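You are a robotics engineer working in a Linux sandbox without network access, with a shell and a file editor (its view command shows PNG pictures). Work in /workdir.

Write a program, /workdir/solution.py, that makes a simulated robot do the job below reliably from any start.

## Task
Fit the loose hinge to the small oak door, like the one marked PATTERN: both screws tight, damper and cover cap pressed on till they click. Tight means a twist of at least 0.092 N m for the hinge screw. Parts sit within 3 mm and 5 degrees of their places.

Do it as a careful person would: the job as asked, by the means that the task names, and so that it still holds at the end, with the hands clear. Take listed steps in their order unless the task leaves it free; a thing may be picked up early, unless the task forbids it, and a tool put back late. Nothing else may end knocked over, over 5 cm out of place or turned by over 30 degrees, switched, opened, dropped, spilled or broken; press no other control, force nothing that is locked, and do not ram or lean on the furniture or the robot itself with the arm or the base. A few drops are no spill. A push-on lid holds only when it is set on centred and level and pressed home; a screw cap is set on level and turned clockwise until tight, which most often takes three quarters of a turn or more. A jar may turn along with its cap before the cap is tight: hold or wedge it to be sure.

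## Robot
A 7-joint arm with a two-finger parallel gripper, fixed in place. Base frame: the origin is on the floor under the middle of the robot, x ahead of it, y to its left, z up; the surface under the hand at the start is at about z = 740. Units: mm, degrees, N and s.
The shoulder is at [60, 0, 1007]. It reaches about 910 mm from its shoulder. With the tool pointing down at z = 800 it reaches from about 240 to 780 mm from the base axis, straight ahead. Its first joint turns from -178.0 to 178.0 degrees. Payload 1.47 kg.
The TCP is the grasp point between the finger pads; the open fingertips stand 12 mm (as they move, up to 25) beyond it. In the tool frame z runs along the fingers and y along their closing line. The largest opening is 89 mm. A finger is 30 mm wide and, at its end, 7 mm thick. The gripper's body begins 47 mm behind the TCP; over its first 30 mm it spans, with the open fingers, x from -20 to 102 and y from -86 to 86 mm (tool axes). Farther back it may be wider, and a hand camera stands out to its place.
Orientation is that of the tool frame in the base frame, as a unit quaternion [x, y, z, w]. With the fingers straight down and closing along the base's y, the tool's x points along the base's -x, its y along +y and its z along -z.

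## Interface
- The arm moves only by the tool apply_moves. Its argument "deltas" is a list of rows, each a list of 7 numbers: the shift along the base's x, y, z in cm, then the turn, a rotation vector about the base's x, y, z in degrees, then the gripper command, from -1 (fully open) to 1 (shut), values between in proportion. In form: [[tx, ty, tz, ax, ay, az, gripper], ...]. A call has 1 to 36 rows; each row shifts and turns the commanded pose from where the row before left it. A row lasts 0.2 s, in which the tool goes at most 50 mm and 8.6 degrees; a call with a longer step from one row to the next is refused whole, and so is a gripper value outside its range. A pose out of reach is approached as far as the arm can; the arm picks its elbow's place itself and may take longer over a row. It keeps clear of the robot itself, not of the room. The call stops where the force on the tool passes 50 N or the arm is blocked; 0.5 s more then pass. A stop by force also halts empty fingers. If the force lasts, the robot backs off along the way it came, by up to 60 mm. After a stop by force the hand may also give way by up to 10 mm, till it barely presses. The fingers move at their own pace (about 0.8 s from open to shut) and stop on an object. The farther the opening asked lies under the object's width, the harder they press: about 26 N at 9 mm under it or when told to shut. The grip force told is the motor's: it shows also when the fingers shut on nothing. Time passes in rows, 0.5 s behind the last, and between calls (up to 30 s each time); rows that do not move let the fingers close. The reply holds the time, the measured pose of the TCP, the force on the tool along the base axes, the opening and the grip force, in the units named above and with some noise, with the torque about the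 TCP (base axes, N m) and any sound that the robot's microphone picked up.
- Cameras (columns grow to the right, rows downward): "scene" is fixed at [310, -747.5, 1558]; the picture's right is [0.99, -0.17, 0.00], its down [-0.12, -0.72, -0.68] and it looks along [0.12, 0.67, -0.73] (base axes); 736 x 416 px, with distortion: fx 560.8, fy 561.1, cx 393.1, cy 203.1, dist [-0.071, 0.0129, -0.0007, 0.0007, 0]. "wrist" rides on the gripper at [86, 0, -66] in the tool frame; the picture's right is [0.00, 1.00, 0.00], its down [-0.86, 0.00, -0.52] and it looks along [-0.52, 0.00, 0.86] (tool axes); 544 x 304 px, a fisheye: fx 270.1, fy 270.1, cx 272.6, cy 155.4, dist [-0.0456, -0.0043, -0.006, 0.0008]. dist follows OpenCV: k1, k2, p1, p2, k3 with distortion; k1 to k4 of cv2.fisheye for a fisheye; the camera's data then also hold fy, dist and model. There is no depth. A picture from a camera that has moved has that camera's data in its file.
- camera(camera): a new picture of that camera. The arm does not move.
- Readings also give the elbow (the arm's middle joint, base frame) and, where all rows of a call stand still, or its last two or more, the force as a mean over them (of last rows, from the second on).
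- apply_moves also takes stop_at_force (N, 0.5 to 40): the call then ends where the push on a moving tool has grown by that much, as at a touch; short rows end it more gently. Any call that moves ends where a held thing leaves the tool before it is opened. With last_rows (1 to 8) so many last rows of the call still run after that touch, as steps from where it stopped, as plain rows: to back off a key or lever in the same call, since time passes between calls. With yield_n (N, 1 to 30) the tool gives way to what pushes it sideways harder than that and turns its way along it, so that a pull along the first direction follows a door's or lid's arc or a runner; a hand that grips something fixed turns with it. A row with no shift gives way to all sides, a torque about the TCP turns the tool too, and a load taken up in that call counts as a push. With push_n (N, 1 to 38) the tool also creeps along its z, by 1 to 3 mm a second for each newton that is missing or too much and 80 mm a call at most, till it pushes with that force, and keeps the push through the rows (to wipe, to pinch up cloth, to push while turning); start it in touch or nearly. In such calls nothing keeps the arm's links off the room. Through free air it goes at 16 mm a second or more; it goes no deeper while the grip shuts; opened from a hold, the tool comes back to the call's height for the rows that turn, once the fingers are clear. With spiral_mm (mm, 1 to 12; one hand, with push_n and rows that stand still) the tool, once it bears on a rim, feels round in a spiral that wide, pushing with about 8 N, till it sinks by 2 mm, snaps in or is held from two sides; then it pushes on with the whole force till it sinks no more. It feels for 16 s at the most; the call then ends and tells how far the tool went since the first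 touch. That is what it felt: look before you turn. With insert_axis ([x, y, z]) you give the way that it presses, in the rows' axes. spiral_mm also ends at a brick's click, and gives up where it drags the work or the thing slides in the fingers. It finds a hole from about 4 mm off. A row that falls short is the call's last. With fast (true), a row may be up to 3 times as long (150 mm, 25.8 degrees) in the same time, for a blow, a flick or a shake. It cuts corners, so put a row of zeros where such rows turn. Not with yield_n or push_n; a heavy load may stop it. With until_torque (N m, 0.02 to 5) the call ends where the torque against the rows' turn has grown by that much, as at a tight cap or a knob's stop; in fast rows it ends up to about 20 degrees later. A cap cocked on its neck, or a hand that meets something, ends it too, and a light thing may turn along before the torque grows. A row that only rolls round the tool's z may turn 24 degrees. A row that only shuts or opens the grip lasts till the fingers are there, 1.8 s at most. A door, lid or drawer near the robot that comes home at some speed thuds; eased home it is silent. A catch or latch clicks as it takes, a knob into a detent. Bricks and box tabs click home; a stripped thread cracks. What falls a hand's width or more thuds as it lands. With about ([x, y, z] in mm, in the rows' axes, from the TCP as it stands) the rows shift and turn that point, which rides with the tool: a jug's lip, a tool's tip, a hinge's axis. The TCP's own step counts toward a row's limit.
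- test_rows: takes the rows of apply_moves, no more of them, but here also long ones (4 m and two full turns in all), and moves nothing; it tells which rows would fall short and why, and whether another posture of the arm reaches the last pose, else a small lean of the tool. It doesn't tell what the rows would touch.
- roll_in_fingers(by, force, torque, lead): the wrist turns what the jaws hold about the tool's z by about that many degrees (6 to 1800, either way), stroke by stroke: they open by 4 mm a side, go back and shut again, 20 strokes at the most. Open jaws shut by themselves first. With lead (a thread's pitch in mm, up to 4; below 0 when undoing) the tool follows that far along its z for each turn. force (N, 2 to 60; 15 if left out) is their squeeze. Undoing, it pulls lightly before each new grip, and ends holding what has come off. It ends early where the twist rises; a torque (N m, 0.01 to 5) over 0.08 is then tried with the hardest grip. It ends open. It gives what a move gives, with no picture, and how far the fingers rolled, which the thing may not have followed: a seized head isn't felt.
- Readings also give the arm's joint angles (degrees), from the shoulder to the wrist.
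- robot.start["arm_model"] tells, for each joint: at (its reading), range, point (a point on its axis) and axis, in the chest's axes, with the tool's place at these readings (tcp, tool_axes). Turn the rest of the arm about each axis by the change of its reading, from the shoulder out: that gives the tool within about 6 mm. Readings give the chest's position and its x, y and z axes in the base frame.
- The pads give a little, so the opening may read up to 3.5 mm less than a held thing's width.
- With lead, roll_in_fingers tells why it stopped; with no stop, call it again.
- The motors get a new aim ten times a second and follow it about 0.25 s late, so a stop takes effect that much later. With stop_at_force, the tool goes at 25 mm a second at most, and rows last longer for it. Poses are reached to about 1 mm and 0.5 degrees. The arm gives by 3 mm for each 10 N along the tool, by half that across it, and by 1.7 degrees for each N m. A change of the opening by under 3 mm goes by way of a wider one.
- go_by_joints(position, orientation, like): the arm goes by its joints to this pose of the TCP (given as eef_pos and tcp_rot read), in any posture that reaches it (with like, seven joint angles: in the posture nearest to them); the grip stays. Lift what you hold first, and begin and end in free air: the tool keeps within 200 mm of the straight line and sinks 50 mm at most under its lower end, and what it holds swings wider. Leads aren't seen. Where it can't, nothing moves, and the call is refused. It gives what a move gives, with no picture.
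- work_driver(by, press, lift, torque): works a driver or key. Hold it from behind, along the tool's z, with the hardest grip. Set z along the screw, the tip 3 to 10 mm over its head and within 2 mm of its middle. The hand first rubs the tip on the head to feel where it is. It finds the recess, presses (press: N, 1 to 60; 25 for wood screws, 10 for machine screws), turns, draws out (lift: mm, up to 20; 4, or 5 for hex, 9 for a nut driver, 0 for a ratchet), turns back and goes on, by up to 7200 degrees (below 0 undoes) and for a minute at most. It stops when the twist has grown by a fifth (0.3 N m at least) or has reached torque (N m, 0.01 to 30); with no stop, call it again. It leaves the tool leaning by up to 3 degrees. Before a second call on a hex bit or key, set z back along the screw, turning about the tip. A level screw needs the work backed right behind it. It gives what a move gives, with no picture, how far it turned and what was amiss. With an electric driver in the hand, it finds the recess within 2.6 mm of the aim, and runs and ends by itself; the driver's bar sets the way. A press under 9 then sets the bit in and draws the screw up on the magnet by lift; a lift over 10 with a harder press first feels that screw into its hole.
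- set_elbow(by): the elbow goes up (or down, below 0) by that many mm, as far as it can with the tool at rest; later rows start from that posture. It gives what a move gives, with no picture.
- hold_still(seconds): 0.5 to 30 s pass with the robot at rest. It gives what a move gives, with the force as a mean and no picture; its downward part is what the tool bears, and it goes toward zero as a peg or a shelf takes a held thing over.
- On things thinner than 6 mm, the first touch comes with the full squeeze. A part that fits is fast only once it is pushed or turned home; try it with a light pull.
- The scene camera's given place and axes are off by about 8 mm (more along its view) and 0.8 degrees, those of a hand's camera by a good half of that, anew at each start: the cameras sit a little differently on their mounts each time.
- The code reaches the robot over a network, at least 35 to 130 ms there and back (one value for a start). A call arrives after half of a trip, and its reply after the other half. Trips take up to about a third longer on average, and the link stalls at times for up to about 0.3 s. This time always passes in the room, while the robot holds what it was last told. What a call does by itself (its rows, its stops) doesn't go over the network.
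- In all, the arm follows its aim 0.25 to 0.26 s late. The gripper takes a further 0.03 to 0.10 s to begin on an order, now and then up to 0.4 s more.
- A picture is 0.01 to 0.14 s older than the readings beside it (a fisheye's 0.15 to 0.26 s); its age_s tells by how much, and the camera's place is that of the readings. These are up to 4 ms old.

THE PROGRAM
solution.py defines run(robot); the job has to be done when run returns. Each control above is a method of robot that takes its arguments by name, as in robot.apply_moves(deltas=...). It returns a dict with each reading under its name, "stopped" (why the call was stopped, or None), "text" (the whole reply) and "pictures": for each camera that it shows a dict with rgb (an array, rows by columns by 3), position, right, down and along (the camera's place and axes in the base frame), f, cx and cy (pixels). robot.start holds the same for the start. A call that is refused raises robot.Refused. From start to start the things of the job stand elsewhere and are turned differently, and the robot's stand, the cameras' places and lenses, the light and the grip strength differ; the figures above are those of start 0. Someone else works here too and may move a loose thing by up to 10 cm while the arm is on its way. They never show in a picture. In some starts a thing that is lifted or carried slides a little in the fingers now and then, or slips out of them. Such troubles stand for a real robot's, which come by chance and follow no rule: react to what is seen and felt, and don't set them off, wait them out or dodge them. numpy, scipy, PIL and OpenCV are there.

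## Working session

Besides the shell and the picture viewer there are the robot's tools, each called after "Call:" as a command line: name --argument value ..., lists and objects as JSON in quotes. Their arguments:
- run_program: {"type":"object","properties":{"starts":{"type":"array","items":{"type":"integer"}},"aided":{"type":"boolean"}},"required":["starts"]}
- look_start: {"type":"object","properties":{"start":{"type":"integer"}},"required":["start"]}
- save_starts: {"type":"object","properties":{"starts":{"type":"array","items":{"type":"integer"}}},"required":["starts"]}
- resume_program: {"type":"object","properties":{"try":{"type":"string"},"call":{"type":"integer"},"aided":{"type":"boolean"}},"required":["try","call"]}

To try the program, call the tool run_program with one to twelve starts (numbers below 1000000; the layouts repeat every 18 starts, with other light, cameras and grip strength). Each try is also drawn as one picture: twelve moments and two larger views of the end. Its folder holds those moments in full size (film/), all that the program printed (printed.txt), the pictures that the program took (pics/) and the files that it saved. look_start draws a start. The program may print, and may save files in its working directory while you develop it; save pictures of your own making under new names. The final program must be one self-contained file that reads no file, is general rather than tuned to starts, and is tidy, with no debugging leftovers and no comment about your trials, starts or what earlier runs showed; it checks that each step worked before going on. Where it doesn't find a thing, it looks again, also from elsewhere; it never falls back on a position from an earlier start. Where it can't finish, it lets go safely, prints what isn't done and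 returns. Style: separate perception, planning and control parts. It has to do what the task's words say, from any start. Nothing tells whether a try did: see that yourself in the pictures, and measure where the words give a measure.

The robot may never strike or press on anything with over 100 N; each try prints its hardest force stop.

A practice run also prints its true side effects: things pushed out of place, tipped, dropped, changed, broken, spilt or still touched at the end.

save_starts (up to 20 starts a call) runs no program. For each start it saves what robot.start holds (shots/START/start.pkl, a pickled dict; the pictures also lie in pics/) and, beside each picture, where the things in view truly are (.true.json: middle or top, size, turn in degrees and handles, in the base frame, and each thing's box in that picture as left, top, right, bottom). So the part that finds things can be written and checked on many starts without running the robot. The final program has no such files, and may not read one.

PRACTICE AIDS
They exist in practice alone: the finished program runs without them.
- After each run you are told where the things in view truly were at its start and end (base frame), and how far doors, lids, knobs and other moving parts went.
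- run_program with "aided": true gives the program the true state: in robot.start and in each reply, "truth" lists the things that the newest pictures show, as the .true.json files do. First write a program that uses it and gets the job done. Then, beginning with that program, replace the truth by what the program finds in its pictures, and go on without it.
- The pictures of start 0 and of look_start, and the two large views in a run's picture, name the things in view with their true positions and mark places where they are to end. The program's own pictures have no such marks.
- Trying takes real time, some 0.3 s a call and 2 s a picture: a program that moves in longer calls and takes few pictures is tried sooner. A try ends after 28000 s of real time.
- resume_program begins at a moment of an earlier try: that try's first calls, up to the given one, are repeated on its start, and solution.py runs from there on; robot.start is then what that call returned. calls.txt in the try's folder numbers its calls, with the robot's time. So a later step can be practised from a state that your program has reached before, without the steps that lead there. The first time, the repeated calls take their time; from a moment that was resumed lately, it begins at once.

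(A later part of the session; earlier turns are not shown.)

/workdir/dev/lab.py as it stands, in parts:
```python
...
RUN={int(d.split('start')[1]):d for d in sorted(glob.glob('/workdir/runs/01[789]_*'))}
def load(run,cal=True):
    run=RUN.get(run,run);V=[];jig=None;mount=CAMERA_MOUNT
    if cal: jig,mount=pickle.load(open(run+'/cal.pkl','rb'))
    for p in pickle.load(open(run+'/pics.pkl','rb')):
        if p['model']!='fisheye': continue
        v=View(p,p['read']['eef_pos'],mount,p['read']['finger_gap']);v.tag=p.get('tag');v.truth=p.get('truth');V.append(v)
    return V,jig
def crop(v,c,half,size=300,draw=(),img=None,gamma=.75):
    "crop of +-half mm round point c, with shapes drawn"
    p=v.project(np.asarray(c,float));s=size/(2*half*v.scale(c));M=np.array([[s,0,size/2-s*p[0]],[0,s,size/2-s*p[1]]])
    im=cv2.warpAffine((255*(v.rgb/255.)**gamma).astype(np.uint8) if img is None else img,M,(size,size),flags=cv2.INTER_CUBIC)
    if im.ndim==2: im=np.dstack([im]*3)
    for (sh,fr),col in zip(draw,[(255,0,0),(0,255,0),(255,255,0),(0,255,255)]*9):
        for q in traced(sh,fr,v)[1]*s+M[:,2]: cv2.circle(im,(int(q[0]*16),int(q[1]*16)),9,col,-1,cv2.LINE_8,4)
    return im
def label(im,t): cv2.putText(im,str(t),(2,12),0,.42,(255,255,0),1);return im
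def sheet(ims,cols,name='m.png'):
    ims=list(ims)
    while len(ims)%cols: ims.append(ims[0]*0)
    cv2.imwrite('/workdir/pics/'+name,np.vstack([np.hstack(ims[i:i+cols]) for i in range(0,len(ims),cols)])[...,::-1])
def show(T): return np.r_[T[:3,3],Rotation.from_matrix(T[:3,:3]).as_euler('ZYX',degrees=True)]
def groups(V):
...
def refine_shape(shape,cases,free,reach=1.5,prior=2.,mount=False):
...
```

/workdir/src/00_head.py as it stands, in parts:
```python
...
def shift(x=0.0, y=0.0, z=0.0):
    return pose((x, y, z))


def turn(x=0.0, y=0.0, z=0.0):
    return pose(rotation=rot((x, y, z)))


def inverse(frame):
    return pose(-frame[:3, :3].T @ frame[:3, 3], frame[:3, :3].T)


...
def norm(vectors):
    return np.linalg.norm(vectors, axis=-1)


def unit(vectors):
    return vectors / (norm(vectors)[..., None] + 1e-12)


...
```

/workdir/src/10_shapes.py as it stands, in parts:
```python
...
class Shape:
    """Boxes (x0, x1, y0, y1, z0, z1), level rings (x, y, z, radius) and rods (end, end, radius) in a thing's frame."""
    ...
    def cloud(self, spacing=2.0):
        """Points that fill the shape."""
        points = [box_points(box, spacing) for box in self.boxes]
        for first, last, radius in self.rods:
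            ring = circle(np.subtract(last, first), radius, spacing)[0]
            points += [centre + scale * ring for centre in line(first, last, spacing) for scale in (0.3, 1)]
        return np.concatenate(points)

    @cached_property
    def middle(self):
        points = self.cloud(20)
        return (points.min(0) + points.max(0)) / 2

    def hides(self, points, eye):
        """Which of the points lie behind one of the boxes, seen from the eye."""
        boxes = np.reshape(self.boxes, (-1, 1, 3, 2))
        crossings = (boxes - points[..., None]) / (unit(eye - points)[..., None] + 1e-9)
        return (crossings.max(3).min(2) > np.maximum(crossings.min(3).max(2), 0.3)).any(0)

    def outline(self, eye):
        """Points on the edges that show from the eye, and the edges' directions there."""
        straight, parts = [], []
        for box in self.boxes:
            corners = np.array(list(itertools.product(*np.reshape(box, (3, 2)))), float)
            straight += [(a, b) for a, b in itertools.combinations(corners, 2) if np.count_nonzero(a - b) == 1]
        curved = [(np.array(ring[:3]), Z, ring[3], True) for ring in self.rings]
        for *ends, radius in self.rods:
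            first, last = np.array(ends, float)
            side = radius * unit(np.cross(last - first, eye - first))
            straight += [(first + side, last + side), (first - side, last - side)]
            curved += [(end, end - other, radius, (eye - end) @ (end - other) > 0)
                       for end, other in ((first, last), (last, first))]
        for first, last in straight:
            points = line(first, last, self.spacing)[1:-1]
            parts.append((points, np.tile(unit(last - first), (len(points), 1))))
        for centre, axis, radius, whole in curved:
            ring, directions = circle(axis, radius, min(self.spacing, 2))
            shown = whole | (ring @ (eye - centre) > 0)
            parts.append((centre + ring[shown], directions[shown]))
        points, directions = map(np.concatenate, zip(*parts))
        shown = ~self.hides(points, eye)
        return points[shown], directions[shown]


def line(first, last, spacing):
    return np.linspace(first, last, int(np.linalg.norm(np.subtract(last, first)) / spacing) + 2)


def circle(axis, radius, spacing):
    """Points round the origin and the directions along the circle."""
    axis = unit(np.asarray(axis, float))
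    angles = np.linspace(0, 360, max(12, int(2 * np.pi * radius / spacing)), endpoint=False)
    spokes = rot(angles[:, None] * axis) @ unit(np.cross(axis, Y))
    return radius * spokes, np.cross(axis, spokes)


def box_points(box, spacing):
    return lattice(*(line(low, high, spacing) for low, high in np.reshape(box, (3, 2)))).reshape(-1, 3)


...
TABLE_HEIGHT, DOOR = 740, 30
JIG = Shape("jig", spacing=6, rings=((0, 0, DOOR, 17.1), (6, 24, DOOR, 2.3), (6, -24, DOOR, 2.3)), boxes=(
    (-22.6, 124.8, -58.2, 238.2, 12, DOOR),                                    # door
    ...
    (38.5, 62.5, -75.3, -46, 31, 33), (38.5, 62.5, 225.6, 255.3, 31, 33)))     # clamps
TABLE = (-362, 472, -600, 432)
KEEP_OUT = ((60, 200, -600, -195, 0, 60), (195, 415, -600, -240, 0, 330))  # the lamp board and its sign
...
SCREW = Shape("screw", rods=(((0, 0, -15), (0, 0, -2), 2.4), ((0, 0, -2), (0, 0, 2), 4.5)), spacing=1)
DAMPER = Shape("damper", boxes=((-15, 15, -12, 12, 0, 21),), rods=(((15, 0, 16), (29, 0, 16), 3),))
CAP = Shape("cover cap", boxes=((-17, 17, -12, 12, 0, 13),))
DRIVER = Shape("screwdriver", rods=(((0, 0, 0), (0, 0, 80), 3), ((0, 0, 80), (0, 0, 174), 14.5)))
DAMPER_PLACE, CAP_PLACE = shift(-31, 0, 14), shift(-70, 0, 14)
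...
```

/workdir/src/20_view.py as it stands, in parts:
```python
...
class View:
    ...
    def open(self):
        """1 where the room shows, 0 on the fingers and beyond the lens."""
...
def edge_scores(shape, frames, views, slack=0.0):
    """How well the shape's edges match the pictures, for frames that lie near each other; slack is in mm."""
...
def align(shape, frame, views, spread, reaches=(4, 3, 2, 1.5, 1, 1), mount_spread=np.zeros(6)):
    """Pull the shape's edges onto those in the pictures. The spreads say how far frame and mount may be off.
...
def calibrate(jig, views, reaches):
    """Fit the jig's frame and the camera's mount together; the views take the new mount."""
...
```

View /workdir/pics/m.png

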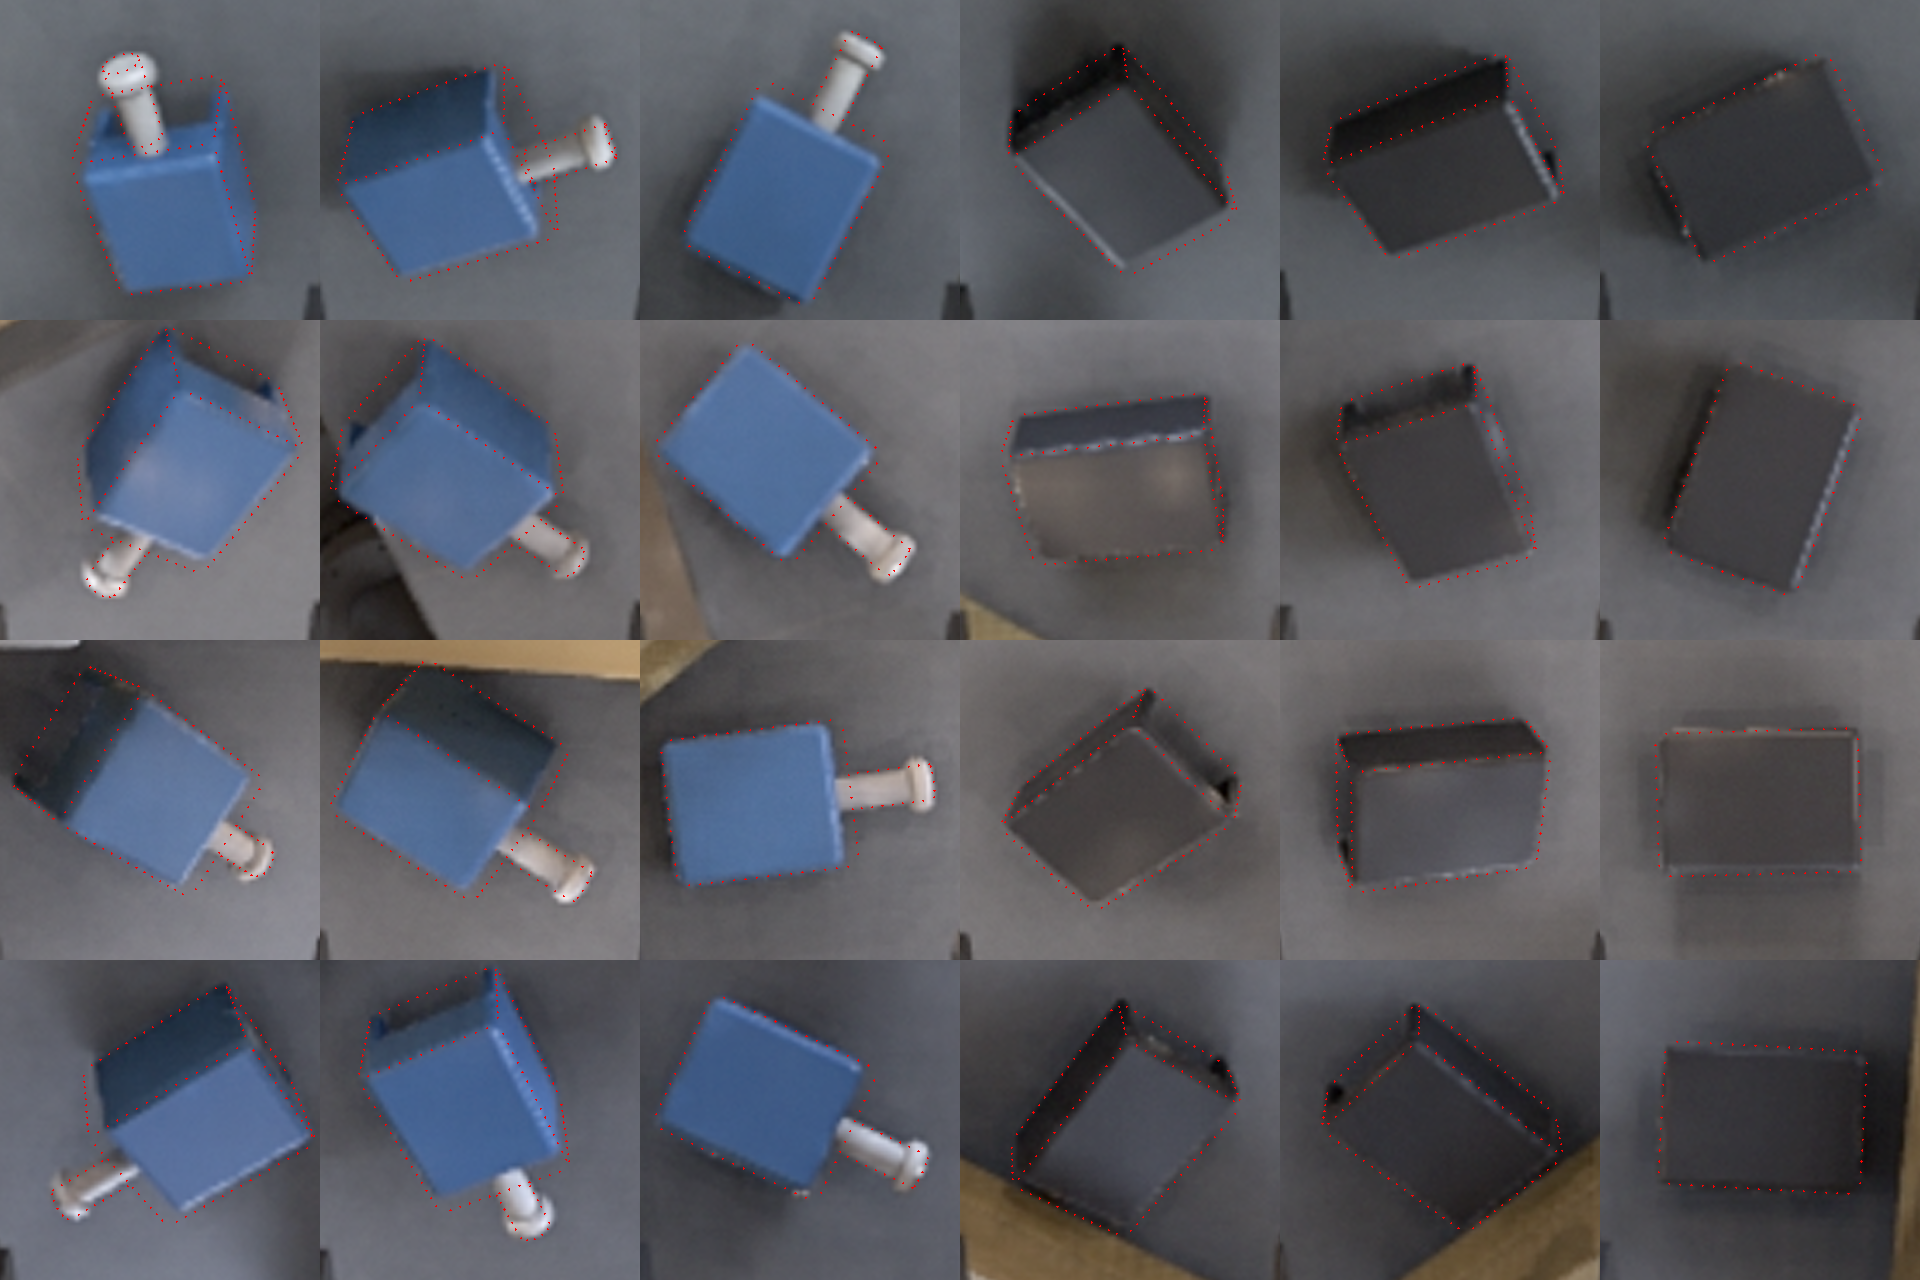

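```bash
cd /workdir && python3 - <<'E'
s=open('/workdir/src/10_shapes.py').read()
a=s.index('JIG = Shape');b=s.index('TABLE = (')
s=s[:a]+'''JIG = Shape("jig", spacing=6, rings=((0, 0, 30.5, 17.1), (6, 24, 30.5, 2.3), (6, -24, 30.5, 2.3)), boxes=(
    (-22.6, 124.8, -58.2, 238.2, 12, 30.4),   # door
    (-86, 141.3, -75.3, 255.3, 1.2, 12),      # base board
    (-85.3, -64.6, -75, 255, 12, 38.2),       # front rail
    (124.9, 140.7, -75, 255, 12, 28),         # back rail
    (10.3, 90.3, -75, -59, 12, 30.5),         # side blocks
    (10.3, 90.3, 238.8, 255, 12, 30.5),
    (38.5, 62.5, -75.3, -46, 31.5, 33.5),     # clamps
    (38.5, 62.5, 225.6, 255.3, 31.5, 33.5),
    (-84.8, 56.5, -155.3, -104.8, 1, 13.8),   # stand of the screwdriver
    (15.5, 56, -155, -105, 13.8, 60.4),
    (5, 145.8, 290, 350.6, 1.2, 6),           # rest for the hinge
    (35.2, 50.5, 290, 350.6, 6, 22.4)))
'''+s[b:]
a=s.index('    def outline');b=s.index('def line(')
s=s[:a]+'''    @cached_property
    def creases(self):
        """Points and directions of the rings and of those box edges that don't lie flat in another box's face."""
        boxes, parts = np.reshape(self.boxes, (-1, 3, 2)), []
        for box in boxes:
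            for first, last in itertools.combinations(np.array(list(itertools.product(*box)), float), 2):
                if np.count_nonzero(first - last) == 1:
                    points, directions = stroke(first, last, self.spacing)
                    round_about = points[:, None, None] + box_points((-0.01, 0.01) * 3, 1)[:, None]
                    filled = ((round_about > boxes[..., 0]) & (round_about < boxes[..., 1])).all(3).any(2).sum(1)
                    parts.append((points[filled % 4 > 0], directions[filled % 4 > 0]))
        for *centre, radius in self.rings:
            ring, directions = circle(Z, radius, 2)
            parts.append((ring + centre, directions))
        return parts

    def outline(self, eye):
        """Points on the edges that show from the eye, and the edges' directions there."""
        parts = list(self.creases)
        for *ends, radius in self.rods:
            first, last = np.array(ends, float)
            side = radius * unit(np.cross(last - first, eye - first))
            for end, other, offset in ((first, last, side), (last, first, -side)):
                ring, directions = circle(end - other, radius, self.spacing)
                shown = ((eye - end) @ (end - other) > 0) | (ring @ (eye - end) > 0)
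                parts += [(end + ring[shown], directions[shown]), stroke(end + offset, other + offset, self.spacing)]
        points, directions = map(np.concatenate, zip(*parts))
        shown = ~self.hides(points, eye)
        return points[shown], directions[shown]


'''+s[b:]
s=s.replace('''def circle(''','''def stroke(first, last, spacing):
    """Points between two ends, and the direction at each."""
    points = line(first, last, spacing)
    return (points[1:] + points[:-1]) / 2, unit(np.diff(points, axis=0))


def circle(''')
a=s.index('    def hides');b=s.index('    @cached_property\n    def creases')
s=s[:a]+'''    def hides(self, points, eye):
        """Which of the points lie behind the shape, seen from the eye."""
        boxes, sight = np.reshape(self.boxes, (-1, 1, 3, 2)), unit(eye - points)
        crossings = (boxes - points[..., None]) / (sight[..., None] + 1e-9)
        hidden = (crossings.max(3).min(2) > np.maximum(crossings.min(3).max(2), 0.3)).any(0)
        for first, last, radius in self.rods:
            length, axis = norm(np.subtract(last, first)), unit(np.subtract(last, first))
            height, climb = (points - first) @ axis, sight @ axis + 1e-9
            offset, drift = points - first - height[:, None] * axis, sight - climb[:, None] * axis
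            near, far = np.sort([-height / climb, (length - height) / climb], 0)
            closest = np.clip(-(offset * drift).sum(1) / (norm(drift) ** 2 + 1e-9), np.maximum(near, 0.3), far)
            hidden |= (far > 0.3) & (norm(offset + closest[:, None] * drift) < radius - 0.2)
        return hidden

'''+s[b:]
a=s.index('DAMPER = ');b=s.index('DRIVER = ')
s=s[:a]+'''DAMPER = Shape("damper", boxes=((-14, 14, -12, 12, 9, 21), (-14, 14, -12, -9.5, 0, 9), (-14, 14, 9.5, 12, 0, 9)),
               rods=(((14, 0, 15), (27, 0, 15), 2.7), ((27, 0, 15), (30, 0, 15), 4)))
CAP = Shape("cover cap", boxes=((-17, 17, -12, 12, 8, 13), (-17, 17, -12, -9.5, 0, 8), (-17, 17, 9.5, 12, 0, 8)))
'''+s[b:]
open('/workdir/src/10_shapes.py','w').write(s)
E
cat > t.py <<'E'
import sys;sys.path.insert(0,'dev')
from lab import *
for i in sorted(RUN):
    V,jig=load(i)
    W=[v for v in V if v.tag in('survey','hole')]
    j2,s2=calibrate(jig,W,(1.5,1,1))
    pickle.dump((j2,W[0].mount),open(RUN[i]+'/cal.pkl','wb'))
for sh in (DAMPER,CAP):
    cases=[]
    for i in sorted(RUN):
        V,jig=load(i)
        for t,W in groups(V):
            if sh.name in t['name']:
                F0=shift(*t['centre'][:2],jig[2,3])@turn(z=t['yaw']+90)@shift(-8 if sh is DAMPER else 0)
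                F,_=align(sh,F0,W,(3,3,0,0,0,5));cases.append((F,W));G,_=align(sh,F,W,(3,3,3,5,5,5),(2,1,1))
                print(i,'%.2f'%edge_scores(sh,[F],W)[0],show(inverse(F0)@F)[:4],show(inverse(F)@G))
    n=refine_shape(sh,cases,[0,1,5])
E
python3 t.py
```

```text
0 0.83 [ 0.78 -0.68  0.    0.06] [ 0.22  0.13 -0.21  0.13 -0.74  0.64]
1 0.83 [ 0.68 -0.18  0.   -0.01] [-0.29 -0.18 -0.64 -0.36  0.92 -0.72]
2 0.87 [-0.49 -0.03  0.   -0.14] [ 0.44 -0.14 -0.86 -0.18 -2.13 -0.85]
3 0.77 [0.   0.08 0.   0.47] [ 0.31 -0.24 -0.72 -0.18 -0.84 -0.93]
4 0.79 [-0.26  0.65  0.   -0.07] [ 0.26  0.41 -0.59 -0.11 -0.56  0.9 ]
5 0.81 [ 0.09 -0.44  0.   -0.66] [ 0.11  0.24 -1.1   0.34 -1.16  0.49]
5 0.87 [ 0.39  0.16  0.   -0.05] [-0.15  0.26 -0.59 -0.    0.41  0.98]
7 0.60 [-0.38  0.1   0.   -1.03] [ 0.71 -0.27 -0.84  0.61 -2.02  0.02]
8 0.76 [-0.14  0.52  0.    0.22] [ 0.67  0.42 -1.12 -0.03 -2.06  1.48]
9 0.80 [-0.05  0.38  0.    0.08] [ 0.36 -0.48 -0.58 -0.05 -1.1  -1.81]
9 0.85 [-0.27  0.47  0.    0.39] [ 0.16 -0.11 -0.78 -0.06 -0.31 -0.68]
10 0.82 [-0.28  0.1   0.    0.01] [ 0.43  0.02 -0.43 -0.01 -1.47  0.06]
11 0.84 [ 0.51 -0.13  0.   -0.74] [-0.02 -0.11 -1.03 -0.22  0.16  0.07]
12 0.87 [ 0.33  0.46  0.   -0.09] [ 0.38 -0.08 -0.77  0.09 -1.22 -0.05]
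13 0.82 [-0.59  0.32  0.    0.31] [ 0.35 -0.03 -0.53 -0.39 -0.98 -0.61]
14 0.75 [0.24 0.34 0.   0.18] [ 0.19 -0.05 -0.09 -0.04 -0.64 -0.18]
15 0.78 [-0.06  0.89  0.   -0.34] [ 0.04 -0.38 -0.72 -0.26  0.25 -2.63]
17 0.85 [-0.06  0.1   0.   -0.41] [ 0.29 -0.12 -0.8   0.15 -0.71  0.02]
(-14, 14, -12, 12, 9, 21) (-13.9, 13.9, -11.9, 11.9, 9.5, 20.4) [0.04 0.04 0.04 0.04 0.15 0.05]
(-14, 14, -12, -9.5, 0, 9) (-13.8, 13.9, -11.9, -9.5, -0.0, 9.0) [0.08 0.1  0.05 0.11 0.13 2.  ]
(-14, 14, 9.5, 12, 0, 9) (-13.9, 13.9, 9.7, 11.8, 0.0, 9.0) [0.09 0.1  0.12 0.05 0.14 2.  ]
() (((13.9, -0.0, 15.1), (27.1, -0.1, 14.8), 2.8), ((26.9, -0.0, 15.1), (29.9, -0.0, 14.8), 4.3))
0 0.62 [-1.    0.15  0.   -0.4 ] [ 0.62 -0.14 -0.95 -0.5  -3.02 -2.98]
1 0.71 [-0.54 -0.22  0.    0.38] [ 0.29  0.31 -0.8  -0.19 -2.2   1.56]
2 0.71 [ 0.13 -0.14  0.   -0.09] [ 0.06  0.12 -1.9   0.28 -0.58  0.92]
3 0.56 [ 0.05  0.12  0.   -0.02] [ 0.78  0.34 -0.15  1.32 -4.61  2.14]
4 0.63 [ 0.49 -0.49  0.   -0.2 ] [-0.56 -0.21  0.09 -0.71  2.54 -1.06]
5 0.50 [-0.31  0.16  0.   -0.54] [-0.36 -0.14 -1.39 -1.27  3.47  1.13]
7 0.67 [ 0.83 -0.12  0.    0.11] [-0.1  -0.18 -0.26  0.04  0.68 -1.35]
8 0.59 [ 0.67 -0.15  0.    0.69] [-0.51  0.35 -1.03  0.41  4.53  0.27]
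9 0.62 [-0.33 -0.04  0.    0.01] [ 0.3   0.29 -0.41 -0.47 -1.82  0.77]
10 0.71 [0.4  0.31 0.   0.22] [-0.3   0.22 -0.48  0.24  2.11  0.77]
11 0.69 [0.2  0.25 0.   0.44] [ 0.07 -0.03 -1.44 -0.35 -0.78 -3.12]
12 0.65 [0.24 0.26 0.   0.43] [-0.11  0.54 -1.22 -0.43  0.86  0.8 ]
13 0.61 [ 0.09 -0.13  0.   -0.06] [ 0.04 -0.54 -0.15  0.66 -0.58 -2.83]
14 0.70 [-0.15 -0.16  0.    0.76] [ 0.32 -0.1  -1.58  0.04 -3.25 -0.54]
15 0.65 [0.35 0.38 0.   0.5 ] [-0.2  -0.37  0.46 -0.39  0.45 -2.2 ]
17 0.70 [-1.15  0.03  0.   -0.3 ] [ 0.47  0.22 -0.71 -0.48 -2.31  0.5 ]
(-17, 17, -12, 12, 8, 13) (-16.8, 16.8, -11.8, 11.8, 8.3, 12.5) [0.05 0.05 0.04 0.04 0.18 0.06]
(-17, 17, -12, -9.5, 0, 8) (-16.8, 16.9, -11.8, -9.9, -0.0, 8.0) [0.09 0.09 0.05 0.14 0.14 2.  ]
(-17, 17, 9.5, 12, 0, 8) (-16.9, 16.9, 9.9, 11.7, 0.1, 8.0) [0.09 0.09 0.14 0.05 0.13 2.  ]
() ()
```

```bash
cd /workdir && cat > t2.py <<'E'
import sys;sys.path.insert(0,'dev')
from lab import *
A=[];B=[]
for i in sorted(RUN):
    V,jig=load(i)
    for t,W in groups(V):
        W=(W*2)[:3]
        if 'loose' in t['name']: A+=[label(crop(v,t['centre'],68,218),f"{i} t{t['tilt']}") for v in W]
        if 'screw' in t['name']: B+=[label(crop(v,t['centre'],20,130),f"{i} t{t['tilt']}") for v in W]
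sheet(A,9);sheet(B,15,'m2.png')
E
python3 t2.py
```

```text
(no output)
```

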